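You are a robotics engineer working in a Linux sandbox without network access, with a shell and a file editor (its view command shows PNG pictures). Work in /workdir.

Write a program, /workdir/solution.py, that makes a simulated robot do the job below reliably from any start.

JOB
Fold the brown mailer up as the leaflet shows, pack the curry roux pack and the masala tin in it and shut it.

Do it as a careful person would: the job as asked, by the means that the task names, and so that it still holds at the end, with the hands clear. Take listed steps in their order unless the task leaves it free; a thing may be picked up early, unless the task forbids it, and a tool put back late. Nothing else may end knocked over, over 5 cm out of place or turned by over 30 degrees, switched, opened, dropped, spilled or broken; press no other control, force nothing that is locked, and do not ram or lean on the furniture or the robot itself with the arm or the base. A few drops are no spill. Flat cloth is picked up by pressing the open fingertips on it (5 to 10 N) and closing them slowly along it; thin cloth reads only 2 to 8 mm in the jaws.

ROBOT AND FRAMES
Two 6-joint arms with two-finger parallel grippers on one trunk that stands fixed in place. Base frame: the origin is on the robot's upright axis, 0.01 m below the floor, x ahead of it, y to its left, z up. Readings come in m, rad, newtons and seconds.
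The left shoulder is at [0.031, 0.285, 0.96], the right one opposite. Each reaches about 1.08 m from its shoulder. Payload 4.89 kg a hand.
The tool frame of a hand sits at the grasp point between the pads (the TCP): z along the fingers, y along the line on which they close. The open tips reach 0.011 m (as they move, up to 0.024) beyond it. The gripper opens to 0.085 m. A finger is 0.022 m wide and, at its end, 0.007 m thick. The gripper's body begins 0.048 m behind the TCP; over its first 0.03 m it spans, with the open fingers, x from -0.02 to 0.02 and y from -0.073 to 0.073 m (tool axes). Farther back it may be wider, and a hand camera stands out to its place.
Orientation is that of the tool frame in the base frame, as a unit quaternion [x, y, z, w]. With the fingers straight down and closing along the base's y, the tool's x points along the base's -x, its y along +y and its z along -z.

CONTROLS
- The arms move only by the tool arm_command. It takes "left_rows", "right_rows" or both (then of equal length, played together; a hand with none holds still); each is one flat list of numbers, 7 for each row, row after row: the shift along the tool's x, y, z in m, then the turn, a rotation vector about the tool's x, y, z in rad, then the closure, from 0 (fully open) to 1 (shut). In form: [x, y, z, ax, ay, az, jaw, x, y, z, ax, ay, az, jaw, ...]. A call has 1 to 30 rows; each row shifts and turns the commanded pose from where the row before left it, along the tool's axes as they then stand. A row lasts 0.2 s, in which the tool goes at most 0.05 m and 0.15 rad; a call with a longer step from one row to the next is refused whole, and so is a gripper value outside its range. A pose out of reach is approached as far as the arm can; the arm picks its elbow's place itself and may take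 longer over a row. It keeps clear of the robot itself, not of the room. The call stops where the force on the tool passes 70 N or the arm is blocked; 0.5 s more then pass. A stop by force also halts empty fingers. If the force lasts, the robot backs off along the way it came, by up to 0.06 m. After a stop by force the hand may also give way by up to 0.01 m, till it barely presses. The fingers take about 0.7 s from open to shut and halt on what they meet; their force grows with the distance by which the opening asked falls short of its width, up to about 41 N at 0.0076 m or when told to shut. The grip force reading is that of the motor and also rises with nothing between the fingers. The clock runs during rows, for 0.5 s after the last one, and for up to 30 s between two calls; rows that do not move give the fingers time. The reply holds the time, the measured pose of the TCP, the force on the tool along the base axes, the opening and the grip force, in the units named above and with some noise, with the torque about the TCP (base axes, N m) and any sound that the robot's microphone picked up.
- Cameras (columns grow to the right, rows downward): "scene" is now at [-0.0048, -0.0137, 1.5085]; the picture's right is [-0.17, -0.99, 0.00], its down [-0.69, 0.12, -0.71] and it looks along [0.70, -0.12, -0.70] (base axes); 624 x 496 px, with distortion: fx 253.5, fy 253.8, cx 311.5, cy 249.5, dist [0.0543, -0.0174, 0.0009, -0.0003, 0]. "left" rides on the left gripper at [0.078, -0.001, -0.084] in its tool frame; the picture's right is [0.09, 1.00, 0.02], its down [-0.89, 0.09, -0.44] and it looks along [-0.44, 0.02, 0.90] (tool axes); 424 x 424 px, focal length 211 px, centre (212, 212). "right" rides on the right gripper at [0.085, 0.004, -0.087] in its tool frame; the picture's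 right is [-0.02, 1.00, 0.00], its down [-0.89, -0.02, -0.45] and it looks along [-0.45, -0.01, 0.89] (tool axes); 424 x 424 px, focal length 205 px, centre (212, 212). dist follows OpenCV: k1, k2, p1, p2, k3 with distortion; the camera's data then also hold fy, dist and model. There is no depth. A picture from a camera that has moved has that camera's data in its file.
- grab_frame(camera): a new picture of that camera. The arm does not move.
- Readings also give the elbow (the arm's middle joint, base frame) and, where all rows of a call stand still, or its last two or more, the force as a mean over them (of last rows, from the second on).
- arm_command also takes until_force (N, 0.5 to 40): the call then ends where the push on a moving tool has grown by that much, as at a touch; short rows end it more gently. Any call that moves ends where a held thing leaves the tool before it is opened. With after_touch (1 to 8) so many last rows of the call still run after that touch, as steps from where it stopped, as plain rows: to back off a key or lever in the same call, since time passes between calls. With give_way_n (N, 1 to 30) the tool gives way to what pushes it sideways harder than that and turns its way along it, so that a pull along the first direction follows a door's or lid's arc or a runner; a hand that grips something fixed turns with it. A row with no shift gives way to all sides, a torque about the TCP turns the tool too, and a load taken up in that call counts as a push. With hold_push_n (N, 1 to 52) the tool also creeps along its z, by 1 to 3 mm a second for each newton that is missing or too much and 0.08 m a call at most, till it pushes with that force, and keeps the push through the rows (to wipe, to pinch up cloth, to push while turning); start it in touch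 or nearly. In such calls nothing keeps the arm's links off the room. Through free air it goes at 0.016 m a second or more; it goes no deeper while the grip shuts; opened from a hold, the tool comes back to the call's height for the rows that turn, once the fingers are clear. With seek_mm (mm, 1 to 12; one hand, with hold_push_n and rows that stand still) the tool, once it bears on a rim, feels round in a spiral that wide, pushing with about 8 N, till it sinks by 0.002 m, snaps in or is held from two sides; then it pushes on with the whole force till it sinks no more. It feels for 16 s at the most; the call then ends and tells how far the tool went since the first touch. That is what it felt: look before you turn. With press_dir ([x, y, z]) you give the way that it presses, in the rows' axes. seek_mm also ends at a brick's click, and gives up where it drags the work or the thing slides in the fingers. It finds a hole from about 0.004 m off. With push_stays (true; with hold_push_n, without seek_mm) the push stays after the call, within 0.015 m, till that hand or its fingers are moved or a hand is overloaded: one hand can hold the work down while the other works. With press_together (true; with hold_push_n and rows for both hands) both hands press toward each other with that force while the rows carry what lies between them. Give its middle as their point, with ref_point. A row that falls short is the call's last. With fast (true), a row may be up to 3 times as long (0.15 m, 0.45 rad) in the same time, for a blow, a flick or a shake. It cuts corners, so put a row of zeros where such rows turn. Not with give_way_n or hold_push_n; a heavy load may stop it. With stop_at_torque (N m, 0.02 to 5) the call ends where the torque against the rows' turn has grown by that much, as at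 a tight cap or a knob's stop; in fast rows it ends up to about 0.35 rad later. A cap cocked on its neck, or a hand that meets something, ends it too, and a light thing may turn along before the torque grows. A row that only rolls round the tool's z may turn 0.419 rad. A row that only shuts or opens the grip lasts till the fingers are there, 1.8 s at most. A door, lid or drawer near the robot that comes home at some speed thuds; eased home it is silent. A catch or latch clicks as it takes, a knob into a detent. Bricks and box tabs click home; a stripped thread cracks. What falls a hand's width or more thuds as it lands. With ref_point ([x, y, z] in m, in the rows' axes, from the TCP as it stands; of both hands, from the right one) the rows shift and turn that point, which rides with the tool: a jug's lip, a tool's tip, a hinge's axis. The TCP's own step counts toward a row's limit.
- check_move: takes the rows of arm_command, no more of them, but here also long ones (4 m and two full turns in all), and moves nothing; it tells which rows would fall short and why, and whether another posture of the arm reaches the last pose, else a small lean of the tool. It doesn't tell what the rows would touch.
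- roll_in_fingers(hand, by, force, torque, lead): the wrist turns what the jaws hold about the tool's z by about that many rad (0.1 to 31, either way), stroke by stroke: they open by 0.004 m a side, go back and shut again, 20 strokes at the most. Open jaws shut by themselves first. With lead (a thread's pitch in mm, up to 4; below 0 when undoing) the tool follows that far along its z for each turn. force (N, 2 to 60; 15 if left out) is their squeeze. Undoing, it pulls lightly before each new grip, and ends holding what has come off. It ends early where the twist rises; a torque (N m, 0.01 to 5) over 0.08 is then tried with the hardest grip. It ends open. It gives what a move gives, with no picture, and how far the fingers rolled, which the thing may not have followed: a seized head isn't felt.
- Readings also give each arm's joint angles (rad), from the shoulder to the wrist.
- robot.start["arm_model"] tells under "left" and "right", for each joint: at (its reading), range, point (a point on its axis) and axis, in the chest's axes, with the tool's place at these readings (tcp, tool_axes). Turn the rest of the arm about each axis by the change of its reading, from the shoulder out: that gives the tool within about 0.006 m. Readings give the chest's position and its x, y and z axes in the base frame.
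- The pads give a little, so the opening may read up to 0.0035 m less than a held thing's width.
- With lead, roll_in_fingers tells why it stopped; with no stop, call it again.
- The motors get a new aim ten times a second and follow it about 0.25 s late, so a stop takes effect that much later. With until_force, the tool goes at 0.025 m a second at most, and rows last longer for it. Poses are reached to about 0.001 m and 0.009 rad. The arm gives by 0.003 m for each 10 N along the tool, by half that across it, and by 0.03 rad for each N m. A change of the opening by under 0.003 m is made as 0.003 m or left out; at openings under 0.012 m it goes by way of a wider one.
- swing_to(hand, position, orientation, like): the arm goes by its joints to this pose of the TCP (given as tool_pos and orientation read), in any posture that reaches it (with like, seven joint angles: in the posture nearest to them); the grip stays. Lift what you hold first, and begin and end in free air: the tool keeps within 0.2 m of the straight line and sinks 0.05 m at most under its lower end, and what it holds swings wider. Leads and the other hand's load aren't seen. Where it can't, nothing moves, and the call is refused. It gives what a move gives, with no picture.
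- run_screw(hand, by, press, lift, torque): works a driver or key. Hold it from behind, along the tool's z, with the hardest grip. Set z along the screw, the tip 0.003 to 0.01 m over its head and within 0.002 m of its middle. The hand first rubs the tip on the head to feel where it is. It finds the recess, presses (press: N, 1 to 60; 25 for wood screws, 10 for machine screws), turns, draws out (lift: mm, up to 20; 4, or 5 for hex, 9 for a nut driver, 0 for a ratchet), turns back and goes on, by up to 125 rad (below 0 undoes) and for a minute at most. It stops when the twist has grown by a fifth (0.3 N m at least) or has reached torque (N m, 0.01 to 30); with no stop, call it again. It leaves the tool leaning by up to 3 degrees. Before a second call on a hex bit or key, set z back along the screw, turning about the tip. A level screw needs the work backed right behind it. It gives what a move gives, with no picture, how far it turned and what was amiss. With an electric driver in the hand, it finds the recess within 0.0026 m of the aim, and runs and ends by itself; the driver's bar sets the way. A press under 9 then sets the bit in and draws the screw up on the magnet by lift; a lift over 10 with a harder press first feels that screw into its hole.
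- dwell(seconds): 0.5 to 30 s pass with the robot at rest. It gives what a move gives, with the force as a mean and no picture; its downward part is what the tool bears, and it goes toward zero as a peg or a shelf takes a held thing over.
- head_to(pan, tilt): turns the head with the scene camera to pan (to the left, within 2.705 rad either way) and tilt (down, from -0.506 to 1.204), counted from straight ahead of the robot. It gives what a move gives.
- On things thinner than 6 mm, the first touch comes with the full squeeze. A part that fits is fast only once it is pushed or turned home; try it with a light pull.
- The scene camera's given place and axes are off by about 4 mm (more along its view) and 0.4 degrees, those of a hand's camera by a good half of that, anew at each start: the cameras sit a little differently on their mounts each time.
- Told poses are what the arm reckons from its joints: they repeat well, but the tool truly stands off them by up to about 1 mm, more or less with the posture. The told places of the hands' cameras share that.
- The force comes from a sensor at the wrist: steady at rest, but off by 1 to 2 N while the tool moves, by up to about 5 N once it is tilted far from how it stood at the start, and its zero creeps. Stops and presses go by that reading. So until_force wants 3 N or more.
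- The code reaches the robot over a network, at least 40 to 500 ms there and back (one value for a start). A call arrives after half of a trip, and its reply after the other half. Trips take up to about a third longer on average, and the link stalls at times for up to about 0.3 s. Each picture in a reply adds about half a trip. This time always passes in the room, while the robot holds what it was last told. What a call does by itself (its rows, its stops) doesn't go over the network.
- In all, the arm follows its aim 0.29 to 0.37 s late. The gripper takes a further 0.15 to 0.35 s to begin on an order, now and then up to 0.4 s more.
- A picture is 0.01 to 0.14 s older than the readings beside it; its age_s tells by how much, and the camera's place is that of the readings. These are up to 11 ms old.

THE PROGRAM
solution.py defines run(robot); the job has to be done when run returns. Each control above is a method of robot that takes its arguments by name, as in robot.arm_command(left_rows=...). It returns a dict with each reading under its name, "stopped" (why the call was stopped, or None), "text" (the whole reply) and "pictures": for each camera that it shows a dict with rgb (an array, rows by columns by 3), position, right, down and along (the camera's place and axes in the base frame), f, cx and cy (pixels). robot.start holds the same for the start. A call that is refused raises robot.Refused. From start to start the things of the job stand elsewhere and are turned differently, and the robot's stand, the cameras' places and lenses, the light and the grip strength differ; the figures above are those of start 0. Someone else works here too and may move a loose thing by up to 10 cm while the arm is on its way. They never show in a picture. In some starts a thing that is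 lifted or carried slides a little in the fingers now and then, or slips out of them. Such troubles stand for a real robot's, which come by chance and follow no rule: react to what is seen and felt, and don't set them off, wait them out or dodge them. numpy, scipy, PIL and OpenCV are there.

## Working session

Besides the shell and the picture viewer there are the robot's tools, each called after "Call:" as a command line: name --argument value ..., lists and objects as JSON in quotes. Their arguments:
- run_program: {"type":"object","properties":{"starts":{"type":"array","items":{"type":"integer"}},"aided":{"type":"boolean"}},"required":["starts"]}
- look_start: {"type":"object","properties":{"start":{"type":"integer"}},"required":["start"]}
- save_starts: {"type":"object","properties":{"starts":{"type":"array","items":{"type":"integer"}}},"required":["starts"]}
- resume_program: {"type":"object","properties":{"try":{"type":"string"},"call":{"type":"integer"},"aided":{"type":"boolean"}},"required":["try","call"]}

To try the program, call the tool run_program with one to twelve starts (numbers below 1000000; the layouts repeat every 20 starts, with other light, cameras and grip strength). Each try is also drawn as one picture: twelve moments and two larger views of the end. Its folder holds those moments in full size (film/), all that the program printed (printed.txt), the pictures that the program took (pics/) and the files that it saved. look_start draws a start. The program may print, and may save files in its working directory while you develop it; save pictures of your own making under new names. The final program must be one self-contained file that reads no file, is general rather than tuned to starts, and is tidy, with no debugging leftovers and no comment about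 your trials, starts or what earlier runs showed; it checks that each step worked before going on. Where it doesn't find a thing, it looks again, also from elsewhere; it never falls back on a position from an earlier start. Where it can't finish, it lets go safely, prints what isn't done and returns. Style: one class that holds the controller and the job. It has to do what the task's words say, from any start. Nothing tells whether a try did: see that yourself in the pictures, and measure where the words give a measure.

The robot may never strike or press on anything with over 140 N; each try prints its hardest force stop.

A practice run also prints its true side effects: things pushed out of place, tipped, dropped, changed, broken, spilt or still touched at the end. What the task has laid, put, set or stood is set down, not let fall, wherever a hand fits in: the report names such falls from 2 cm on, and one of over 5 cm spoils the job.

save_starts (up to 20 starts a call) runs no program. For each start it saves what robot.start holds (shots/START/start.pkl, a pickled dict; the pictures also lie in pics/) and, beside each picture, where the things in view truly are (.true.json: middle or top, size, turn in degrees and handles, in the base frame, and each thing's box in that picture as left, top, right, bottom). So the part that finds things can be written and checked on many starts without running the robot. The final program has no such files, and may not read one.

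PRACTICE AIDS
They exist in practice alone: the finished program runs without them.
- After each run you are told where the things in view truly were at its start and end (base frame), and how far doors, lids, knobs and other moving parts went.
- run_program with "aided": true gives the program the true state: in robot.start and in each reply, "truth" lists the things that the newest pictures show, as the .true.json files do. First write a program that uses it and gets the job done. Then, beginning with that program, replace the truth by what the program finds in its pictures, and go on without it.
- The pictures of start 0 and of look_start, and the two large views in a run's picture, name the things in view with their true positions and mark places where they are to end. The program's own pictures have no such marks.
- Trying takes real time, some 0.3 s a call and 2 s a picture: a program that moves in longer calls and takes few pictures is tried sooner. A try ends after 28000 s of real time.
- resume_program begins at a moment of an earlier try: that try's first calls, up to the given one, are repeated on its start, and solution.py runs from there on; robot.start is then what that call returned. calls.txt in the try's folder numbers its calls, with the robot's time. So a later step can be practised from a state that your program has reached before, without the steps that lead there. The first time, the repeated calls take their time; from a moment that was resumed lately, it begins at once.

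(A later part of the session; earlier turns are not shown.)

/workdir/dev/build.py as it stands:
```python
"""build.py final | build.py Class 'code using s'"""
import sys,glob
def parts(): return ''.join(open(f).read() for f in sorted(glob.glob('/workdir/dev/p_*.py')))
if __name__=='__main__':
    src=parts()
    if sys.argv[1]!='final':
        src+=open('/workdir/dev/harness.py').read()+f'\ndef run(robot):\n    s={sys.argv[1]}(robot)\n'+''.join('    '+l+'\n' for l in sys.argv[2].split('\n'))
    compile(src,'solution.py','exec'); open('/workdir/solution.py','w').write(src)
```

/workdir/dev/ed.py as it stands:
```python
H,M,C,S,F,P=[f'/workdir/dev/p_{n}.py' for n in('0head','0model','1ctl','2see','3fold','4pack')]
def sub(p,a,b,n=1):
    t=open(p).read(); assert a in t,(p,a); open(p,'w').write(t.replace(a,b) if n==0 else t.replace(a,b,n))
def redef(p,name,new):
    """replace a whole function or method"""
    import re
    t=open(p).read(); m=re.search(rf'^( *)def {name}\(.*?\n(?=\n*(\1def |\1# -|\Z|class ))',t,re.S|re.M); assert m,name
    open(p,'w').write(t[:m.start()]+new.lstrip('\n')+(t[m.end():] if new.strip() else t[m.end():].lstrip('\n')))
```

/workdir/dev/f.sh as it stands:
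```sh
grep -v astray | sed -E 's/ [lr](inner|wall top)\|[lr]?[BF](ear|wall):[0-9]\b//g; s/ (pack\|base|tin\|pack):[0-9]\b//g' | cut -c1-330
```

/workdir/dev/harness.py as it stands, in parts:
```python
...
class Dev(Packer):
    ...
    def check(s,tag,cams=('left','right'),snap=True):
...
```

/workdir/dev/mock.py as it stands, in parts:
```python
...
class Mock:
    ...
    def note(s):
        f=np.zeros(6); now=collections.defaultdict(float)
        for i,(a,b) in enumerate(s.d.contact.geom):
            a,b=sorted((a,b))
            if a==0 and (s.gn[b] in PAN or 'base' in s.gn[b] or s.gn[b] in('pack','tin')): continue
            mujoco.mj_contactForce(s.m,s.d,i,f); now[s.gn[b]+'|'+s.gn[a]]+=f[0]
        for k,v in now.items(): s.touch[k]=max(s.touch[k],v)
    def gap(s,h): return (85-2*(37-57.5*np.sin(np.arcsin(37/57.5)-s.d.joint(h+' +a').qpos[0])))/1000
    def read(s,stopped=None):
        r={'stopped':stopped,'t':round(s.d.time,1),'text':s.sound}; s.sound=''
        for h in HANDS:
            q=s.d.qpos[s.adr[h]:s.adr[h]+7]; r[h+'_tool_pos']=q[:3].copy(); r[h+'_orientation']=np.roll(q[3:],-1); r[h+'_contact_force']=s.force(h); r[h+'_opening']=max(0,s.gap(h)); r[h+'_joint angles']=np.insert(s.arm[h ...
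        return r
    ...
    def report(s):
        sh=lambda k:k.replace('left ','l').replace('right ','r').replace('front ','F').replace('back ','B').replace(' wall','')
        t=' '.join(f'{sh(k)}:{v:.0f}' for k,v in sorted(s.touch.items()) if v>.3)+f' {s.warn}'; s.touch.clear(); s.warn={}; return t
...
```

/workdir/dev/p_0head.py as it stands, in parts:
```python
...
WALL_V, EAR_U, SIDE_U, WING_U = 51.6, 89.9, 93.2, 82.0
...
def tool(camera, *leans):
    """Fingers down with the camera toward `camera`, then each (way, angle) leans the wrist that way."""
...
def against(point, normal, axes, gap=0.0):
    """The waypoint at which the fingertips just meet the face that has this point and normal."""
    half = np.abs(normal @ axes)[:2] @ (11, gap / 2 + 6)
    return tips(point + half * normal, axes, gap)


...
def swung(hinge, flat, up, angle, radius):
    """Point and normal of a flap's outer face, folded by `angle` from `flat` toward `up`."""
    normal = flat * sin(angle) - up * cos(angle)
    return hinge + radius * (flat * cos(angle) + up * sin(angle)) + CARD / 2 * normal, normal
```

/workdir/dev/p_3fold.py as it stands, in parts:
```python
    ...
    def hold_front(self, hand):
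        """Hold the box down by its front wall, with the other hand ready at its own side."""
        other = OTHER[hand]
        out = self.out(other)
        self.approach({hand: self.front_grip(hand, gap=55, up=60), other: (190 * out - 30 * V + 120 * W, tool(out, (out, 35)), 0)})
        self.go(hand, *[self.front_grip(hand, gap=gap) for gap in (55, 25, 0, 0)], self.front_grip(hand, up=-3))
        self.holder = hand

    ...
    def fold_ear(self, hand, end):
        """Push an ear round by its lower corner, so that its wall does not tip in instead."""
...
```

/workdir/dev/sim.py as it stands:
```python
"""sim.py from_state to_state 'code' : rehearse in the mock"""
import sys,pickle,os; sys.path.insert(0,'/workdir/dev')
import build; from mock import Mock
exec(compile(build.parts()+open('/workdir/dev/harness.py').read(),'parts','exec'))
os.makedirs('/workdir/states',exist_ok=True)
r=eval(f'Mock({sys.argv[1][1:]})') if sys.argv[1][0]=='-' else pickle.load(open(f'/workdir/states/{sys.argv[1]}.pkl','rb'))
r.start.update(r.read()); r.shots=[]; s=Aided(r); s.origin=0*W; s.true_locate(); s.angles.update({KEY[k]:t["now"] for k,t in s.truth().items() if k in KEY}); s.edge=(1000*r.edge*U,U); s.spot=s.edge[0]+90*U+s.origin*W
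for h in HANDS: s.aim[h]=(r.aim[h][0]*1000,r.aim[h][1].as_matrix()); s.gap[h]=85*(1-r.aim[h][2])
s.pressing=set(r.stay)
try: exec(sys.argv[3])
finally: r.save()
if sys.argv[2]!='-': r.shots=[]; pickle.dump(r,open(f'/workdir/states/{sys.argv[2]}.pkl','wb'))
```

```bash
cd /workdir && python3 - <<'E'
exec(open('dev/ed.py').read())
sub('dev/mock.py',"        for k,v in now.items(): s.touch[k]=max(s.touch[k],v)\n","""        for k,v in now.items(): s.touch[k]=max(s.touch[k],v)
        for n in getattr(s,'near',()):
            j=s.m.geom(n).id; g=min((round(1000*mujoco.mj_geomDistance(s.m,s.d,i,j,.03,None)),s.gn[i]) for i in range(s.m.ngeom) if (s.own['left']|s.own['right'])[s.m.geom_bodyid[i]])
            if g[0]<25: s.warn[n]=min(s.warn.get(n,(99,'')),g)
""")
E
cat > /tmp/e.py <<'E'
r.near=('left lid wing','right lid wing','lid')
s.hold_front('right'); r.report()
go=s.go
def g2(h,*p,**k):
    if len(p)>20:
        for i in range(0,len(p),4): go(h,*p[i:i+4],**k); s.check(str(i),snap=False)
    else: go(h,*p,**k); s.check('-',snap=False)
s.go=g2
s.fold_ear('left',1)
E
python3 dev/sim.py '-c=(.76,0,.741),edge=.64' w0 'r.preset({"front wall":150,"back wall":148,**{f"{a} {b} ear":0 for a in("left","right") for b in ("front","back")}}); s.look(ABOVE); s.check("x")' | sh dev/f.sh; python3 dev/sim.py w0 - "$(cat /tmp/e.py)" | sh dev/f.sh | grep -v '^ *$' | sed 's/| \[.*//'
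```

```text
[0.0] x:  | [-0.  -0.   1.5] yaw 0 tilt 0 Fl [560.7 -23.7 -30.2] Fr [-560.7   23.7   30.2] gaps 81.1 81.7
        r+coupler|l+follower:84384 r+face|l+face:110987 r+face|l+follower:2152 r+face|l+pad:181778 r+follower|l+coupler:53403 r+follower|l+face:4737 r+follower|l+link:157507 r+follower|l+pad:34006 r+link|l+follower:191215 r+link|l+pad:30184 r+link|lpalm:362772 r+pad|l+face:107990 r+pad|l+follower:21221 r+pad|l+link:27264 r-coupl/workdir/dev/mock.py:93: RuntimeWarning: invalid value encountered in divide
  s.m.qpos_spring[s.qa]=np.radians(r); s.m.jnt_stiffness[s.j]=s.stiff*yield_of(s.top)*s.L/np.radians(s.top-rest_of(s.top))
WARNING: Nan, Inf or huge value in QACC at DOF 0. The simulation is unstable. Time = 0.0200.

WARNING: Nan, Inf or huge value in QPOS at DOF 0. The simulation is unstable. Time = 0.0020.

WARNING: Nan, Inf or huge value in QACC at DOF 0. The simulation is unstable. Time = 0.0000.

WARNING: Nan, Inf or huge value in QPOS at DOF 0. The simulation is unstable. Time = 0.0020.

WARNING: Nan, Inf or huge value in QACC at DOF 0. The simulation is unstable. Time = 0.0000.

WARNING: Nan, Inf or huge value in QPOS at DOF 0. The simulation is unstable. Time = 0.0020.

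WARNING: Nan, Inf or huge value in QACC at DOF 0. The simulation is unstable. Time = 0.0000.

WARNING: Nan, Inf or huge value in QPOS at DOF 0. The simulation is unstable. Time = 0.0020.

WARNING: Nan, Inf or huge value in QACC at DOF 0. The simulation is unstable. Time = 0.0000.

WARNING: Nan, Inf or huge value in QPOS at DOF 0. The simulation is unstable. Time = 0.0020.

WARNING: Nan, Inf or huge value in QACC at DOF 0. The simulation is unstable. Time = 0.0000.

WARNING: Nan, Inf or huge value in QPOS at DOF 0. The simulation is unstable. Time = 0.0020.

WARNING: Nan, Inf or huge value in QACC at DOF 0. The simulation is unstable. Time = 0.0000.

WARNING: Nan, Inf or huge value in QPOS at DOF 0. The simulation is unstable. Time = 0.0020.

WARNING: Nan, Inf or huge value in QACC at DOF 0. The simulation is unstable. Time = 0.0000.

WARNING: Nan, Inf or huge value in QPOS at DOF 0. The simulation is unstable. Time = 0.0020.

WARNING: Nan, Inf or huge value in QACC at DOF 0. The simulation is unstable. Time = 0.0000.

WARNING: Nan, Inf or huge value in QPOS at DOF 0. The simulation is unstable. Time = 0.0020.

WARNING: Nan, Inf or huge value in QACC at DOF 0. The simulation is unstable. Time = 0.0000.

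WARNING: Nan, Inf or huge value in QPOS at DOF 0. The simulation is unstable. Time = 0.0020.

WARNING: Nan, Inf or huge value in QACC at DOF 0. The simulation is unstable. Time = 0.0000.

WARNING: Nan, Inf or huge value in QPOS at DOF 0. The simulation is unstable. Time = 0.0020.

WARNING: Nan, Inf or huge value in QACC at DOF 0. The simulation is unstable. Time = 0.0000.

WARNING: Nan, Inf or huge value in QPOS at DOF 0. The simulation is unstable. Time = 0.0020.

WARNING: Nan, Inf or huge value in QACC at DOF 0. The simulation is unstable. Time = 0.0000.

WARNING: Nan, Inf or huge value in QPOS at DOF 0. The simulation is unstable. Time = 0.0020.

WARNING: Nan, Inf or huge value in QACC at DOF 0. The simulation is unstable. Time = 0.0000.

WARNING: Nan, Inf or huge value in QPOS at DOF 0. The simulation is unstable. Time = 0.0020.

WARNING: Nan, Inf or huge value in QACC at DOF 0. The simulation is unstable. Time = 0.0000.

WARNING: Nan, Inf or huge value in QPOS at DOF 0. The simulation is unstable. Time = 0.0020.

WARNING: Nan, Inf or huge value in QACC at DOF 0. The simulation is unstable. Time = 0.0000.

WARNING: Nan, Inf or huge value in QPOS at DOF 0. The simulation is unstable. Time = 0.0020.

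WARNING: Nan, Inf or huge value in QACC at DOF 0. The simulation is unstable. Time = 0.0000.

WARNING: Nan, Inf or huge value in QPOS at DOF 0. The simulation is unstable. Time = 0.0020.

WARNING: Nan, Inf or huge value in QACC at DOF 0. The simulation is unstable. Time = 0.0000.

WARNING: Nan, Inf or huge value in QPOS at DOF 0. The simulation is unstable. Time = 0.0020.

WARNING: Nan, Inf or huge value in QACC at DOF 0. The simulation is unstable. Time = 0.0000.

WARNING: Nan, Inf or huge value in QPOS at DOF 0. The simulation is unstable. Time = 0.0020.

WARNING: Nan, Inf or huge value in QACC at DOF 0. The simulation is unstable. Time = 0.0000.

WARNING: Nan, Inf or huge value in QPOS at DOF 0. The simulation is unstable. Time = 0.0020.

WARNING: Nan, Inf or huge value in QACC at DOF 0. The simulation is unstable. Time = 0.0000.

WARNING: Nan, Inf or huge value in QPOS at DOF 0. The simulation is unstable. Time = 0.0020.

WARNING: Nan, Inf or huge value in QACC at DOF 0. The simulation is unstable. Time = 0.0000.

WARNING: Nan, Inf or huge value in QPOS at DOF 0. The simulation is unstable. Time = 0.0020.

WARNING: Nan, Inf or huge value in QACC at DOF 0. The simulation is unstable. Time = 0.0000.

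WARNING: Nan, Inf or huge value in QPOS at DOF 0. The simulation is unstable. Time = 0.0020.

WARNING: Nan, Inf or huge value in QACC at DOF 0. The simulation is unstable. Time = 0.0000.

WARNING: Nan, Inf or huge value in QPOS at DOF 0. The simulation is unstable. Time = 0.0020.

WARNING: Nan, Inf or huge value in QACC at DOF 0. The simulation is unstable. Time = 0.0000.

WARNING: Nan, Inf or huge value in QPOS at DOF 0. The simulation is unstable. Time = 0.0020.

WARNING: Nan, Inf or huge value in QACC at DOF 0. The simulation is unstable. Time = 0.0000.

WARNING: Nan, Inf or huge value in QPOS at DOF 0. The simulation is unstable. Time = 0.0020.

WARNING: Nan, Inf or huge value in QACC at DOF 0. The simulation is unstable. Time = 0.0000.

WARNING: Nan, Inf or huge value in QPOS at DOF 0. The simulation is unstable. Time = 0.0020.

WARNING: Nan, Inf or huge value in QACC at DOF 0. The simulation is unstable. Time = 0.0000.

WARNING: Nan, Inf or huge value in QPOS at DOF 0. The simulation is unstable. Time = 0.0020.

WARNING: Nan, Inf or huge value in QACC at DOF 0. The simulation is unstable. Time = 0.0000.

WARNING: Nan, Inf or huge value in QPOS at DOF 0. The simulation is unstable. Time = 0.0020.

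WARNING: Nan, Inf or huge value in QACC at DOF 0. The simulation is unstable. Time = 0.0000.

WARNING: Nan, Inf or huge value in QPOS at DOF 0. The simulation is unstable. Time = 0.0020.

WARNING: Nan, Inf or huge value in QACC at DOF 0. The simulation is unstable. Time = 0.0000.

WARNING: Nan, Inf or huge value in QPOS at DOF 0. The simulation is unstable. Time = 0.0020.

WARNING: Nan, Inf or huge value in QACC at DOF 0. The simulation is unstable. Time = 0.0000.

WARNING: Nan, Inf or huge value in QPOS at DOF 0. The simulation is unstable. Time = 0.0020.

WARNING: Nan, Inf or huge value in QACC at DOF 0. The simulation is unstable. Time = 0.0000.

WARNING: Nan, Inf or huge value in QPOS at DOF 0. The simulation is unstable. Time = 0.0020.

WARNING: Nan, Inf or huge value in QACC at DOF 0. The simulation is unstable. Time = 0.0000.

WARNING: Nan, Inf or huge value in QPOS at DOF 0. The simulation is unstable. Time = 0.0020.

WARNING: Nan, Inf or huge value in QACC at DOF 0. The simulation is unstable. Time = 0.0000.

WARNING: Nan, Inf or huge value in QPOS at DOF 0. The simulation is unstable. Time = 0.0020.

WARNING: Nan, Inf or huge value in QACC at DOF 0. The simulation is unstable. Time = 0.0000.

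WARNING: Nan, Inf or huge value in QPOS at DOF 0. The simulation is unstable. Time = 0.0020.

WARNING: Nan, Inf or huge value in QACC at DOF 0. The simulation is unstable. Time = 0.0000.

WARNING: Nan, Inf or huge value in QPOS at DOF 0. The simulation is unstable. Time = 0.0020.

WARNING: Nan, Inf or huge value in QACC at DOF 0. The simulation is unstable. Time = 0.0000.

WARNING: Nan, Inf or huge value in QPOS at DOF 0. The simulation is unstable. Time = 0.0020.

WARNING: Nan, Inf or huge value in QACC at DOF 0. The simulation is unstable. Time = 0.0000.

WARNING: Nan, Inf or huge value in QPOS at DOF 0. The simulation is unstable. Time = 0.0020.

WARNING: Nan, Inf or huge value in QACC at DOF 0. The simulation is unstable. Time = 0.0000.

WARNING: Nan, Inf or huge value in QPOS at DOF 0. The simulation is unstable. Time = 0.0020.

WARNING: Nan, Inf or huge value in QACC at DOF 0. The simulation is unstable. Time = 0.0000.

WARNING: Nan, Inf or huge value in QPOS at DOF 0. The simulation is unstable. Time = 0.0020.

WARNING: Nan, Inf or huge value in QACC at DOF 0. The simulation is unstable. Time = 0.0000.

WARNING: Nan, Inf or huge value in QPOS at DOF 0. The simulation is unstable. Time = 0.0020.

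WARNING: Nan, Inf or huge value in QACC at DOF 0. The simulation is unstable. Time = 0.0000.

WARNING: Nan, Inf or huge value in QPOS at DOF 0. The simulation is unstable. Time = 0.0020.

WARNING: Nan, Inf or huge value in QACC at DOF 0. The simulation is unstable. Time = 0.0000.

WARNING: Nan, Inf or huge value in QPOS at DOF 0. The simulation is unstable. Time = 0.0020.

WARNING: Nan, Inf or huge value in QACC at DOF 0. The simulation is unstable. Time = 0.0000.

WARNING: Nan, Inf or huge value in QPOS at DOF 0. The simulation is unstable. Time = 0.0020.

WARNING: Nan, Inf or huge value in QACC at DOF 0. The simulation is unstable. Time = 0.0000.

WARNING: Nan, Inf or huge value in QPOS at DOF 0. The simulation is unstable. Time = 0.0020.

WARNING: Nan, Inf or huge value in QACC at DOF 0. The simulation is unstable. Time = 0.0000.

WARNING: Nan, Inf or huge value in QPOS at DOF 0. The simulation is unstable. Time = 0.0020.

WARNING: Nan, Inf or huge value in QACC at DOF 0. The simulation is unstable. Time = 0.0000.

WARNING: Nan, Inf or huge value in QPOS at DOF 0. The simulation is unstable. Time = 0.0020.

WARNING: Nan, Inf or huge value in QACC at DOF 0. The simulation is unstable. Time = 0.0000.

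WARNING: Nan, Inf or huge value in QPOS at DOF 0. The simulation is unstable. Time = 0.0020.

WARNING: Nan, Inf or huge value in QACC at DOF 0. The simulation is unstable. Time = 0.0000.

WARNING: Nan, Inf or huge value in QPOS at DOF 0. The simulation is unstable. Time = 0.0020.

WARNING: Nan, Inf or huge value in QACC at DOF 0. The simulation is unstable. Time = 0.0000.

WARNING: Nan, Inf or huge value in QPOS at DOF 0. The simulation is unstable. Time = 0.0020.

WARNING: Nan, Inf or huge value in QACC at DOF 0. The simulation is unstable. Time = 0.0000.

WARNING: Nan, Inf or huge value in QPOS at DOF 0. The simulation is unstable. Time = 0.0020.

WARNING: Nan, Inf or huge value in QACC at DOF 0. The simulation is unstable. Time = 0.0000.

WARNING: Nan, Inf or huge value in QPOS at DOF 0. The simulation is unstable. Time = 0.0020.

WARNING: Nan, Inf or huge value in QACC at DOF 0. The simulation is unstable. Time = 0.0000.

WARNING: Nan, Inf or huge value in QPOS at DOF 0. The simulation is unstable. Time = 0.0020.

WARNING: Nan, Inf or huge value in QACC at DOF 0. The simulation is unstable. Time = 0.0000.

WARNING: Nan, Inf or huge value in QPOS at DOF 0. The simulation is unstable. Time = 0.0020.

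WARNING: Nan, Inf or huge value in QACC at DOF 0. The simulation is unstable. Time = 0.0000.

WARNING: Nan, Inf or huge value in QPOS at DOF 0. The simulation is unstable. Time = 0.0020.

WARNING: Nan, Inf or huge value in QACC at DOF 0. The simulation is unstable. Time = 0.0000.

WARNING: Nan, Inf or huge value in QPOS at DOF 0. The simulation is unstable. Time = 0.0020.

WARNING: Nan, Inf or huge value in QACC at DOF 0. The simulation is unstable. Time = 0.0000.

WARNING: Nan, Inf or huge value in QPOS at DOF 0. The simulation is unstable. Time = 0.0020.

WARNING: Nan, Inf or huge value in QACC at DOF 0. The simulation is unstable. Time = 0.0000.

WARNING: Nan, Inf or huge value in QPOS at DOF 0. The simulation is unstable. Time = 0.0020.

WARNING: Nan, Inf or huge value in QACC at DOF 0. The simulation is unstable. Time = 0.0000.

WARNING: Nan, Inf or huge value in QPOS at DOF 0. The simulation is unstable. Time = 0.0020.

WARNING: Nan, Inf or huge value in QACC at DOF 0. The simulation is unstable. Time = 0.0000.

WARNING: Nan, Inf or huge value in QPOS at DOF 0. The simulation is unstable. Time = 0.0020.

WARNING: Nan, Inf or huge value in QACC at DOF 0. The simulation is unstable. Time = 0.0000.

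WARNING: Nan, Inf or huge value in QPOS at DOF 0. The simulation is unstable. Time = 0.0020.

WARNING: Nan, Inf or huge value in QACC at DOF 0. The simulation is unstable. Time = 0.0000.

WARNING: Nan, Inf or huge value in QPOS at DOF 0. The simulation is unstable. Time = 0.0020.

WARNING: Nan, Inf or huge value in QACC at DOF 0. The simulation is unstable. Time = 0.0000.

WARNING: Nan, Inf or huge value in QPOS at DOF 0. The simulation is unstable. Time = 0.0020.

WARNING: Nan, Inf or huge value in QACC at DOF 0. The simulation is unstable. Time = 0.0000.

WARNING: Nan, Inf or huge value in QPOS at DOF 0. The simulation is unstable. Time = 0.0020.

WARNING: Nan, Inf or huge value in QACC at DOF 0. The simulation is unstable. Time = 0.0000.

WARNING: Nan, Inf or huge value in QPOS at DOF 0. The simulation is unstable. Time = 0.0020.

WARNING: Nan, Inf or huge value in QACC at DOF 0. The simulation is unstable. Time = 0.0000.

WARNING: Nan, Inf or huge value in QPOS at DOF 0. The simulation is unstable. Time = 0.0020.

WARNING: Nan, Inf or huge value in QACC at DOF 0. The simulation is unstable. Time = 0.0000.

WARNING: Nan, Inf or huge value in QPOS at DOF 0. The simulation is unstable. Time = 0.0020.

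WARNING: Nan, Inf or huge value in QACC at DOF 0. The simulation is unstable. Time = 0.0000.

WARNING: Nan, Inf or huge value in QPOS at DOF 0. The simulation is unstable. Time = 0.0020.

WARNING: Nan, Inf or huge value in QACC at DOF 0. The simulation is unstable. Time = 0.0000.

WARNING: Nan, Inf or huge value in QPOS at DOF 0. The simulation is unstable. Time = 0.0020.

WARNING: Nan, Inf or huge value in QACC at DOF 0. The simulation is unstable. Time = 0.0000.

WARNING: Nan, Inf or huge value in QPOS at DOF 0. The simulation is unstable. Time = 0.0020.

WARNING: Nan, Inf or huge value in QACC at DOF 0. The simulation is unstable. Time = 0.0000.

WARNING: Nan, Inf or huge value in QPOS at DOF 0. The simulation is unstable. Time = 0.0020.

WARNING: Nan, Inf or huge value in QACC at DOF 0. The simulation is unstable. Time = 0.0000.

WARNING: Nan, Inf or huge value in QPOS at DOF 0. The simulation is unstable. Time = 0.0020.

WARNING: Nan, Inf or huge value in QACC at DOF 0. The simulation is unstable. Time = 0.0000.

WARNING: Nan, Inf or huge value in QPOS at DOF 0. The simulation is unstable. Time = 0.0020.

WARNING: Nan, Inf or huge value in QACC at DOF 0. The simulation is unstable. Time = 0.0000.

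WARNING: Nan, Inf or huge value in QPOS at DOF 0. The simulation is unstable. Time = 0.0020.

WARNING: Nan, Inf or huge value in QACC at DOF 0. The simulation is unstable. Time = 0.0000.

WARNING: Nan, Inf or huge value in QPOS at DOF 0. The simulation is unstable. Time = 0.0020.

WARNING: Nan, Inf or huge value in QACC at DOF 0. The simulation is unstable. Time = 0.0000.

WARNING: Nan, Inf or huge value in QPOS at DOF 0. The simulation is unstable. Time = 0.0020.

WARNING: Nan, Inf or huge value in QACC at DOF 0. The simulation is unstable. Time = 0.0000.

WARNING: Nan, Inf or huge value in QPOS at DOF 0. The simulation is unstable. Time = 0.0020.
< truncated lines 314-20355 >
...value in QACC at DOF 0. The simulation is unstable. Time = 0.0000.

WARNING: Nan, Inf or huge value in QPOS at DOF 0. The simulation is unstable. Time = 0.0020.

WARNING: Nan, Inf or huge value in QACC at DOF 0. The simulation is unstable. Time = 0.0000.

WARNING: Nan, Inf or huge value in QPOS at DOF 0. The simulation is unstable. Time = 0.0020.

WARNING: Nan, Inf or huge value in QACC at DOF 0. The simulation is unstable. Time = 0.0000.

WARNING: Nan, Inf or huge value in QPOS at DOF 0. The simulation is unstable. Time = 0.0020.

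WARNING: Nan, Inf or huge value in QACC at DOF 0. The simulation is unstable. Time = 0.0000.

WARNING: Nan, Inf or huge value in QPOS at DOF 0. The simulation is unstable. Time = 0.0020.

WARNING: Nan, Inf or huge value in QACC at DOF 0. The simulation is unstable. Time = 0.0000.

WARNING: Nan, Inf or huge value in QPOS at DOF 0. The simulation is unstable. Time = 0.0020.

WARNING: Nan, Inf or huge value in QACC at DOF 0. The simulation is unstable. Time = 0.0000.

WARNING: Nan, Inf or huge value in QPOS at DOF 0. The simulation is unstable. Time = 0.0020.

WARNING: Nan, Inf or huge value in QACC at DOF 0. The simulation is unstable. Time = 0.0000.

WARNING: Nan, Inf or huge value in QPOS at DOF 0. The simulation is unstable. Time = 0.0020.

WARNING: Nan, Inf or huge value in QACC at DOF 0. The simulation is unstable. Time = 0.0000.

WARNING: Nan, Inf or huge value in QPOS at DOF 0. The simulation is unstable. Time = 0.0020.

WARNING: Nan, Inf or huge value in QACC at DOF 0. The simulation is unstable. Time = 0.0000.

WARNING: Nan, Inf or huge value in QPOS at DOF 0. The simulation is unstable. Time = 0.0020.

WARNING: Nan, Inf or huge value in QACC at DOF 0. The simulation is unstable. Time = 0.0000.

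WARNING: Nan, Inf or huge value in QPOS at DOF 0. The simulation is unstable. Time = 0.0020.

WARNING: Nan, Inf or huge value in QACC at DOF 0. The simulation is unstable. Time = 0.0000.

WARNING: Nan, Inf or huge value in QPOS at DOF 0. The simulation is unstable. Time = 0.0020.

WARNING: Nan, Inf or huge value in QACC at DOF 0. The simulation is unstable. Time = 0.0000.

WARNING: Nan, Inf or huge value in QPOS at DOF 0. The simulation is unstable. Time = 0.0020.

WARNING: Nan, Inf or huge value in QACC at DOF 0. The simulation is unstable. Time = 0.0000.

WARNING: Nan, Inf or huge value in QPOS at DOF 0. The simulation is unstable. Time = 0.0020.

WARNING: Nan, Inf or huge value in QACC at DOF 0. The simulation is unstable. Time = 0.0000.

WARNING: Nan, Inf or huge value in QPOS at DOF 0. The simulation is unstable. Time = 0.0020.

WARNING: Nan, Inf or huge value in QACC at DOF 0. The simulation is unstable. Time = 0.0000.

WARNING: Nan, Inf or huge value in QPOS at DOF 0. The simulation is unstable. Time = 0.0020.

WARNING: Nan, Inf or huge value in QACC at DOF 0. The simulation is unstable. Time = 0.0000.

WARNING: Nan, Inf or huge value in QPOS at DOF 0. The simulation is unstable. Time = 0.0020.

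WARNING: Nan, Inf or huge value in QACC at DOF 0. The simulation is unstable. Time = 0.0000.

WARNING: Nan, Inf or huge value in QPOS at DOF 0. The simulation is unstable. Time = 0.0020.

WARNING: Nan, Inf or huge value in QACC at DOF 0. The simulation is unstable. Time = 0.0000.

WARNING: Nan, Inf or huge value in QPOS at DOF 0. The simulation is unstable. Time = 0.0020.

WARNING: Nan, Inf or huge value in QACC at DOF 0. The simulation is unstable. Time = 0.0000.

WARNING: Nan, Inf or huge value in QPOS at DOF 0. The simulation is unstable. Time = 0.0020.

WARNING: Nan, Inf or huge value in QACC at DOF 0. The simulation is unstable. Time = 0.0000.

WARNING: Nan, Inf or huge value in QPOS at DOF 0. The simulation is unstable. Time = 0.0020.

WARNING: Nan, Inf or huge value in QACC at DOF 0. The simulation is unstable. Time = 0.0000.

WARNING: Nan, Inf or huge value in QPOS at DOF 0. The simulation is unstable. Time = 0.0020.

WARNING: Nan, Inf or huge value in QACC at DOF 0. The simulation is unstable. Time = 0.0000.

WARNING: Nan, Inf or huge value in QPOS at DOF 0. The simulation is unstable. Time = 0.0020.

WARNING: Nan, Inf or huge value in QACC at DOF 0. The simulation is unstable. Time = 0.0000.

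WARNING: Nan, Inf or huge value in QPOS at DOF 0. The simulation is unstable. Time = 0.0020.

WARNING: Nan, Inf or huge value in QACC at DOF 0. The simulation is unstable. Time = 0.0000.

WARNING: Nan, Inf or huge value in QPOS at DOF 0. The simulation is unstable. Time = 0.0020.

WARNING: Nan, Inf or huge value in QACC at DOF 0. The simulation is unstable. Time = 0.0000.

WARNING: Nan, Inf or huge value in QPOS at DOF 0. The simulation is unstable. Time = 0.0020.

WARNING: Nan, Inf or huge value in QACC at DOF 0. The simulation is unstable. Time = 0.0000.

WARNING: Nan, Inf or huge value in QPOS at DOF 0. The simulation is unstable. Time = 0.0020.

WARNING: Nan, Inf or huge value in QACC at DOF 0. The simulation is unstable. Time = 0.0000.

WARNING: Nan, Inf or huge value in QPOS at DOF 0. The simulation is unstable. Time = 0.0020.

WARNING: Nan, Inf or huge value in QACC at DOF 0. The simulation is unstable. Time = 0.0000.

WARNING: Nan, Inf or huge value in QPOS at DOF 0. The simulation is unstable. Time = 0.0020.

WARNING: Nan, Inf or huge value in QACC at DOF 0. The simulation is unstable. Time = 0.0000.

WARNING: Nan, Inf or huge value in QPOS at DOF 0. The simulation is unstable. Time = 0.0020.

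WARNING: Nan, Inf or huge value in QACC at DOF 0. The simulation is unstable. Time = 0.0000.

WARNING: Nan, Inf or huge value in QPOS at DOF 0. The simulation is unstable. Time = 0.0020.

WARNING: Nan, Inf or huge value in QACC at DOF 0. The simulation is unstable. Time = 0.0000.

WARNING: Nan, Inf or huge value in QPOS at DOF 0. The simulation is unstable. Time = 0.0020.

WARNING: Nan, Inf or huge value in QACC at DOF 0. The simulation is unstable. Time = 0.0000.

WARNING: Nan, Inf or huge value in QPOS at DOF 0. The simulation is unstable. Time = 0.0020.

WARNING: Nan, Inf or huge value in QACC at DOF 0. The simulation is unstable. Time = 0.0000.

WARNING: Nan, Inf or huge value in QPOS at DOF 0. The simulation is unstable. Time = 0.0020.

WARNING: Nan, Inf or huge value in QACC at DOF 0. The simulation is unstable. Time = 0.0000.

WARNING: Nan, Inf or huge value in QPOS at DOF 0. The simulation is unstable. Time = 0.0020.

WARNING: Nan, Inf or huge value in QACC at DOF 0. The simulation is unstable. Time = 0.0000.

WARNING: Nan, Inf or huge value in QPOS at DOF 0. The simulation is unstable. Time = 0.0020.

WARNING: Nan, Inf or huge value in QACC at DOF 0. The simulation is unstable. Time = 0.0000.

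WARNING: Nan, Inf or huge value in QPOS at DOF 0. The simulation is unstable. Time = 0.0020.

WARNING: Nan, Inf or huge value in QACC at DOF 0. The simulation is unstable. Time = 0.0000.

WARNING: Nan, Inf or huge value in QPOS at DOF 0. The simulation is unstable. Time = 0.0020.

WARNING: Nan, Inf or huge value in QACC at DOF 0. The simulation is unstable. Time = 0.0000.

WARNING: Nan, Inf or huge value in QPOS at DOF 0. The simulation is unstable. Time = 0.0020.

WARNING: Nan, Inf or huge value in QACC at DOF 0. The simulation is unstable. Time = 0.0000.

WARNING: Nan, Inf or huge value in QPOS at DOF 0. The simulation is unstable. Time = 0.0020.

WARNING: Nan, Inf or huge value in QACC at DOF 0. The simulation is unstable. Time = 0.0000.

WARNING: Nan, Inf or huge value in QPOS at DOF 0. The simulation is unstable. Time = 0.0020.

WARNING: Nan, Inf or huge value in QACC at DOF 0. The simulation is unstable. Time = 0.0000.

WARNING: Nan, Inf or huge value in QPOS at DOF 0. The simulation is unstable. Time = 0.0020.

WARNING: Nan, Inf or huge value in QACC at DOF 0. The simulation is unstable. Time = 0.0000.

WARNING: Nan, Inf or huge value in QPOS at DOF 0. The simulation is unstable. Time = 0.0020.

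WARNING: Nan, Inf or huge value in QACC at DOF 0. The simulation is unstable. Time = 0.0000.

WARNING: Nan, Inf or huge value in QPOS at DOF 0. The simulation is unstable. Time = 0.0020.

WARNING: Nan, Inf or huge value in QACC at DOF 0. The simulation is unstable. Time = 0.0000.

WARNING: Nan, Inf or huge value in QPOS at DOF 0. The simulation is unstable. Time = 0.0020.

WARNING: Nan, Inf or huge value in QACC at DOF 0. The simulation is unstable. Time = 0.0000.

WARNING: Nan, Inf or huge value in QPOS at DOF 0. The simulation is unstable. Time = 0.0020.

WARNING: Nan, Inf or huge value in QACC at DOF 0. The simulation is unstable. Time = 0.0000.

WARNING: Nan, Inf or huge value in QPOS at DOF 0. The simulation is unstable. Time = 0.0020.

WARNING: Nan, Inf or huge value in QACC at DOF 0. The simulation is unstable. Time = 0.0000.

WARNING: Nan, Inf or huge value in QPOS at DOF 0. The simulation is unstable. Time = 0.0020.

WARNING: Nan, Inf or huge value in QACC at DOF 0. The simulation is unstable. Time = 0.0000.

WARNING: Nan, Inf or huge value in QPOS at DOF 0. The simulation is unstable. Time = 0.0020.

WARNING: Nan, Inf or huge value in QACC at DOF 0. The simulation is unstable. Time = 0.0000.

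WARNING: Nan, Inf or huge value in QPOS at DOF 0. The simulation is unstable. Time = 0.0020.

WARNING: Nan, Inf or huge value in QACC at DOF 0. The simulation is unstable. Time = 0.0000.

WARNING: Nan, Inf or huge value in QPOS at DOF 0. The simulation is unstable. Time = 0.0020.

WARNING: Nan, Inf or huge value in QACC at DOF 0. The simulation is unstable. Time = 0.0000.

WARNING: Nan, Inf or huge value in QPOS at DOF 0. The simulation is unstable. Time = 0.0020.

WARNING: Nan, Inf or huge value in QACC at DOF 0. The simulation is unstable. Time = 0.0000.

WARNING: Nan, Inf or huge value in QPOS at DOF 0. The simulation is unstable. Time = 0.0020.

WARNING: Nan, Inf or huge value in QACC at DOF 0. The simulation is unstable. Time = 0.0000.

WARNING: Nan, Inf or huge value in QPOS at DOF 0. The simulation is unstable. Time = 0.0020.

WARNING: Nan, Inf or huge value in QACC at DOF 0. The simulation is unstable. Time = 0.0000.

WARNING: Nan, Inf or huge value in QPOS at DOF 0. The simulation is unstable. Time = 0.0020.

WARNING: Nan, Inf or huge value in QACC at DOF 0. The simulation is unstable. Time = 0.0000.

WARNING: Nan, Inf or huge value in QPOS at DOF 0. The simulation is unstable. Time = 0.0020.

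WARNING: Nan, Inf or huge value in QACC at DOF 0. The simulation is unstable. Time = 0.0000.

WARNING: Nan, Inf or huge value in QPOS at DOF 0. The simulation is unstable. Time = 0.0020.

WARNING: Nan, Inf or huge value in QACC at DOF 0. The simulation is unstable. Time = 0.0000.

WARNING: Nan, Inf or huge value in QPOS at DOF 0. The simulation is unstable. Time = 0.0020.

WARNING: Nan, Inf or huge value in QACC at DOF 0. The simulation is unstable. Time = 0.0000.

WARNING: Nan, Inf or huge value in QPOS at DOF 0. The simulation is unstable. Time = 0.0020.

WARNING: Nan, Inf or huge value in QACC at DOF 0. The simulation is unstable. Time = 0.0000.

WARNING: Nan, Inf or huge value in QPOS at DOF 0. The simulation is unstable. Time = 0.0020.

WARNING: Nan, Inf or huge value in QACC at DOF 0. The simulation is unstable. Time = 0.0000.

WARNING: Nan, Inf or huge value in QPOS at DOF 0. The simulation is unstable. Time = 0.0020.

WARNING: Nan, Inf or huge value in QACC at DOF 0. The simulation is unstable. Time = 0.0000.

WARNING: Nan, Inf or huge value in QPOS at DOF 0. The simulation is unstable. Time = 0.0020.

WARNING: Nan, Inf or huge value in QACC at DOF 0. The simulation is unstable. Time = 0.0000.

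WARNING: Nan, Inf or huge value in QPOS at DOF 0. The simulation is unstable. Time = 0.0020.

WARNING: Nan, Inf or huge value in QACC at DOF 0. The simulation is unstable. Time = 0.0000.

WARNING: Nan, Inf or huge value in QPOS at DOF 0. The simulation is unstable. Time = 0.0020.

WARNING: Nan, Inf or huge value in QACC at DOF 0. The simulation is unstable. Time = 0.0000.

WARNING: Nan, Inf or huge value in QPOS at DOF 0. The simulation is unstable. Time = 0.0020.

WARNING: Nan, Inf or huge value in QACC at DOF 0. The simulation is unstable. Time = 0.0000.

WARNING: Nan, Inf or huge value in QPOS at DOF 0. The simulation is unstable. Time = 0.0020.

WARNING: Nan, Inf or huge value in QACC at DOF 0. The simulation is unstable. Time = 0.0000.

WARNING: Nan, Inf or huge value in QPOS at DOF 0. The simulation is unstable. Time = 0.0020.

WARNING: Nan, Inf or huge value in QACC at DOF 0. The simulation is unstable. Time = 0.0000.

WARNING: Nan, Inf or huge value in QPOS at DOF 0. The simulation is unstable. Time = 0.0020.

WARNING: Nan, Inf or huge value in QACC at DOF 0. The simulation is unstable. Time = 0.0000.

WARNING: Nan, Inf or huge value in QPOS at DOF 0. The simulation is unstable. Time = 0.0020.

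WARNING: Nan, Inf or huge value in QACC at DOF 0. The simulation is unstable. Time = 0.0000.

WARNING: Nan, Inf or huge value in QPOS at DOF 0. The simulation is unstable. Time = 0.0020.

WARNING: Nan, Inf or huge value in QACC at DOF 0. The simulation is unstable. Time = 0.0000.

WARNING: Nan, Inf or huge value in QPOS at DOF 0. The simulation is unstable. Time = 0.0020.

WARNING: Nan, Inf or huge value in QACC at DOF 0. The simulation is unstable. Time = 0.0000.

WARNING: Nan, Inf or huge value in QPOS at DOF 0. The simulation is unstable. Time = 0.0020.

WARNING: Nan, Inf or huge value in QACC at DOF 0. The simulation is unstable. Time = 0.0000.

parts:1149: RuntimeWarning: invalid value encountered in scalar divide
numpy/linalg/_linalg.py:2431: RuntimeWarning: invalid value encountered in det
  r = _umath_linalg.det(a, signature=signature)
Traceback (most recent call last):
  File "/workdir/dev/sim.py", line 10, in <module>
    try: exec(sys.argv[3])
         ~~~~^^^^^^^^^^^^^
  File "<string>", line 2, in <module>
  File "parts", line 788, in hold_front
  File "parts", line 559, in approach
  File "parts", line 433, in travel
  File "parts", line 1114, in move
  File "parts", line 369, in move
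  File "scipy/spatial/transform/_rotation.pyx", line 1159, in scipy.spatial.transform._rotation.Rotation.from_matrix
numpy.linalg.LinAlgError: SVD did not converge
```

```bash
cd /workdir && rm -f MUJOCO_LOG.TXT; cat > dev/m.sh <<'E'
#!/bin/bash
# m.sh state save 'code' : mock rehearsal, output capped
cd /workdir; timeout 500 python3 dev/sim.py "$1" "$2" "$3" 2>&1 | sh dev/f.sh | grep -v -e '^ *$' -e WARNING | sed -E 's/\| \[.*//; s/left lid wing/lw/g; s/right lid wing/rw/g; s/ +/ /g' | tr -d "'" | head -${4:-50}
E
sh dev/m.sh '-c=(.76,0,.741),edge=.64' w0 'r.preset({"front wall":150,"back wall":148}); s.look(ABOVE); s.check("x")' 4; sh dev/m.sh w0 - "$(cat /tmp/e.py)" 30
```

```text
[3.5] x: F=89 B=88 
 {arms: 318}
[15.0] 0: F=90 B=90 
 l+coupler|rlid wing:8 r+face|Fwall:40 r+pad|Fwall:6 r-face|Fwall:41 r-pad|Fwall:4 {arms: 311, rw: (0, left +coupler)}
[16.0] 4: B=91 rbe=5 
 l+pad|rBear:1 r+face|Fwall:40 r-face|Fwall:41 {rw: (0, left +coupler), arms: 319}
[17.0] 8: B=94 rbe=35 
 l+pad|rBear:3 r+face|Fwall:40 r-face|Fwall:41 {rw: (3, left +coupler), arms: 305, lw: (21, right +coupler), lid: (20, right +coupler)}
[18.1] 12: F=92 rbe=64 
 l+pad|rBear:3 r+face|Fwall:40 r-face|Fwall:41 {rw: (0, left +link), arms: 284}
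[19.1] 16: F=90 B=87 rbe=102 
 l+pad|rBear:2 r+face|Fwall:40 r-face|Fwall:41 {rw: (17, left body), arms: 263}
[20.2] 20: B=78 rbe=128 
 l+pad|rBear:2 l-pad|rBear:2 r+face|Fwall:40 r-face|Fwall:41 {rw: (21, left palm), arms: 242}
[21.2] 24: B=73 rbe=158 
 l-pad|rBear:3 r+face|Fwall:40 r-face|Fwall:40 {arms: 227, rw: (0, left -coupler), lid: (21, left -coupler)}
[23.7] -: B=88 rbe=93 
 l-pad|rBear:2 r+face|Fwall:40 r-face|Fwall:40 {rw: (0, left palm), lid: (20, left -coupler), arms: 227}
[24.4] -: 
 r+face|Fwall:40 r-face|Fwall:40 {arms: 314}
```

```bash
cd /workdir && cat > dev/kin.py <<'E'
import mujoco
def clear(hand,wp,names,**joints):
    """least distance from a hand at this waypoint to these geoms, with some joints set"""
    d=mujoco.MjData(r.m); d.qpos[:]=r.d.qpos
    for n,a in joints.items(): d.joint(n.replace('_',' ')).qpos[0]=np.radians(a)
    d.qpos[r.adr[hand]:r.adr[hand]+7]=np.r_[(s.origin+s.axes@wp[0])/1000,np.roll(Rotation.from_matrix(s.axes@wp[1]).as_quat(),1)]
    mujoco.mj_kinematics(r.m,d); G=[i for i in range(r.m.ngeom) if r.own[hand][r.m.geom_bodyid[i]]]
    return min(round(1000*mujoco.mj_geomDistance(r.m,d,i,r.m.geom(n).id if n else 0,.04,None)) for i in G for n in names)
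E
cat > /tmp/e2.py <<'E'
exec(open('/workdir/dev/kin.py').read())
out=s.out('left'); end=1
def behind(angle,lo,lv,cam):
    height, radius = (np.interp(angle, (0, 45, 90, 170), values) for values in ((13, 16, 20, 22), (35, 38, 35, 38)))
    hinge = EAR_U * out + end * (WALL_V + height / 20) * V + height * W
    return against(*swung(hinge, out, -end * V, angle, radius), tool(out - cam*end * V, (out, lo), (end * V, np.interp(angle,(0,45,90,170),lv))))
A=(-50,-25,0,25,45,70,90,130,168)
for lo,lv,cam in ((38,(10,2,-6,-17),1),(46,(10,2,-6,-17),1),(50,(10,2,-6,-17),1),(48,(10,2,-10,-26),1),(48,(10,2,-10,-32),1)):
    print(lo,lv,cam,'wing',[min(clear('left',behind(a,lo,lv,cam),['right lid wing','lid'],back_wall=B,right_lid_wing=w) for B in(75,83,92) for w in(0,)) for a in A],'table',[clear('left',behind(a,lo,lv,cam),['','right outer wall','right inner wall']) for a in A],'front ear',[clear('left',behind(a,lo,lv,cam),['right front ear'],right_front_ear=-10) for a in A[-3:]])
E
sh dev/m.sh w0 - "$(cat /tmp/e2.py)" 30
```

```text
38 (10, 2, -6, -17) 1 wing [-15, -8, 0, 16, 0, 0, 17, 6, -11] table [0, 7, 0, 0, 0, 0, 0, 0, 0] front ear [34, 23, 21]
46 (10, 2, -6, -17) 1 wing [-5, 3, 0, 24, 30, 32, 28, 15, -2] table [6, 0, 0, 0, 0, 7, 9, 0, 9] front ear [36, 23, 24]
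50 (10, 2, -6, -17) 1 wing [0, 0, 19, 28, 36, 34, 32, 0, 1] table [6, 6, 0, 0, 0, 0, 0, 0, 0] front ear [36, 23, 24]
48 (10, 2, -10, -26) 1 wing [-2, 6, 0, 26, 33, 34, 32, 22, 0] table [0, 6, 0, 0, 0, 0, 0, 0, -4] front ear [32, 14, 11]
48 (10, 2, -10, -32) 1 wing [-2, 6, 0, 26, 33, 34, 32, 24, 0] table [0, 6, 0, 0, 0, 0, 0, -1, -9] front ear [32, 10, 2]
```

```bash
cd /workdir && sed -i 's/return min(round(1000\*mujoco.mj_geomDistance(r.m,d,i,r.m.geom(n).id if n else 0,.04,None)) for/return min(round(1000*(mujoco.mj_geomDistance(r.m,d,i,r.m.geom(n).id if n else 0,.04,None) or .04)) for/' dev/kin.py && sed -i 's/^for lo,lv,cam in .*/for lo,lv,cam in ((38,(10,2,-6,-17),1),(48,(10,2,-6,-17),1),(53,(10,2,-6,-17),1),(53,(10,2,-8,-22),1),(53,(10,2,-8,-22),.6)):/' /tmp/e2.py && sh dev/m.sh w0 - "$(cat /tmp/e2.py)" 30; grep -ho '[lr]be=-18/[-0-9]*' runs/03[13]*/log.txt | sort | uniq -c
```

```text
38 (10, 2, -6, -17) 1 wing [-15, -8, 0, 16, 20, 20, 17, 6, -11] table [7, 7, 7, 7, 7, 8, 10, 14, 14] front ear [34, 23, 21]
48 (10, 2, -6, -17) 1 wing [-2, 6, 15, 26, 33, 33, 31, 16, 0] table [6, 6, 6, 4, 5, 8, 9, 8, 4] front ear [36, 23, 24]
53 (10, 2, -6, -17) 1 wing [5, 14, 23, 31, 39, 36, 33, 21, 3] table [5, 7, 5, 4, 5, 6, 4, -3, -7] front ear [37, 22, 23]
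53 (10, 2, -8, -22) 1 wing [5, 14, 23, 31, 39, 36, 34, 24, 8] table [5, 7, 5, 4, 5, 5, 2, -6, -11] front ear [35, 18, 16]
53 (10, 2, -8, -22) 0.6 wing [12, 22, 30, 40, 40, 38, 32, 21, 3] table [0, 0, 0, -1, -2, -3, -3, -9, -11] front ear [31, 13, 9]
      1 lbe=-18/-14
      1 lbe=-18/-17
      1 lbe=-18/-18
      1 rbe=-18/-14
      1 rbe=-18/-17
```

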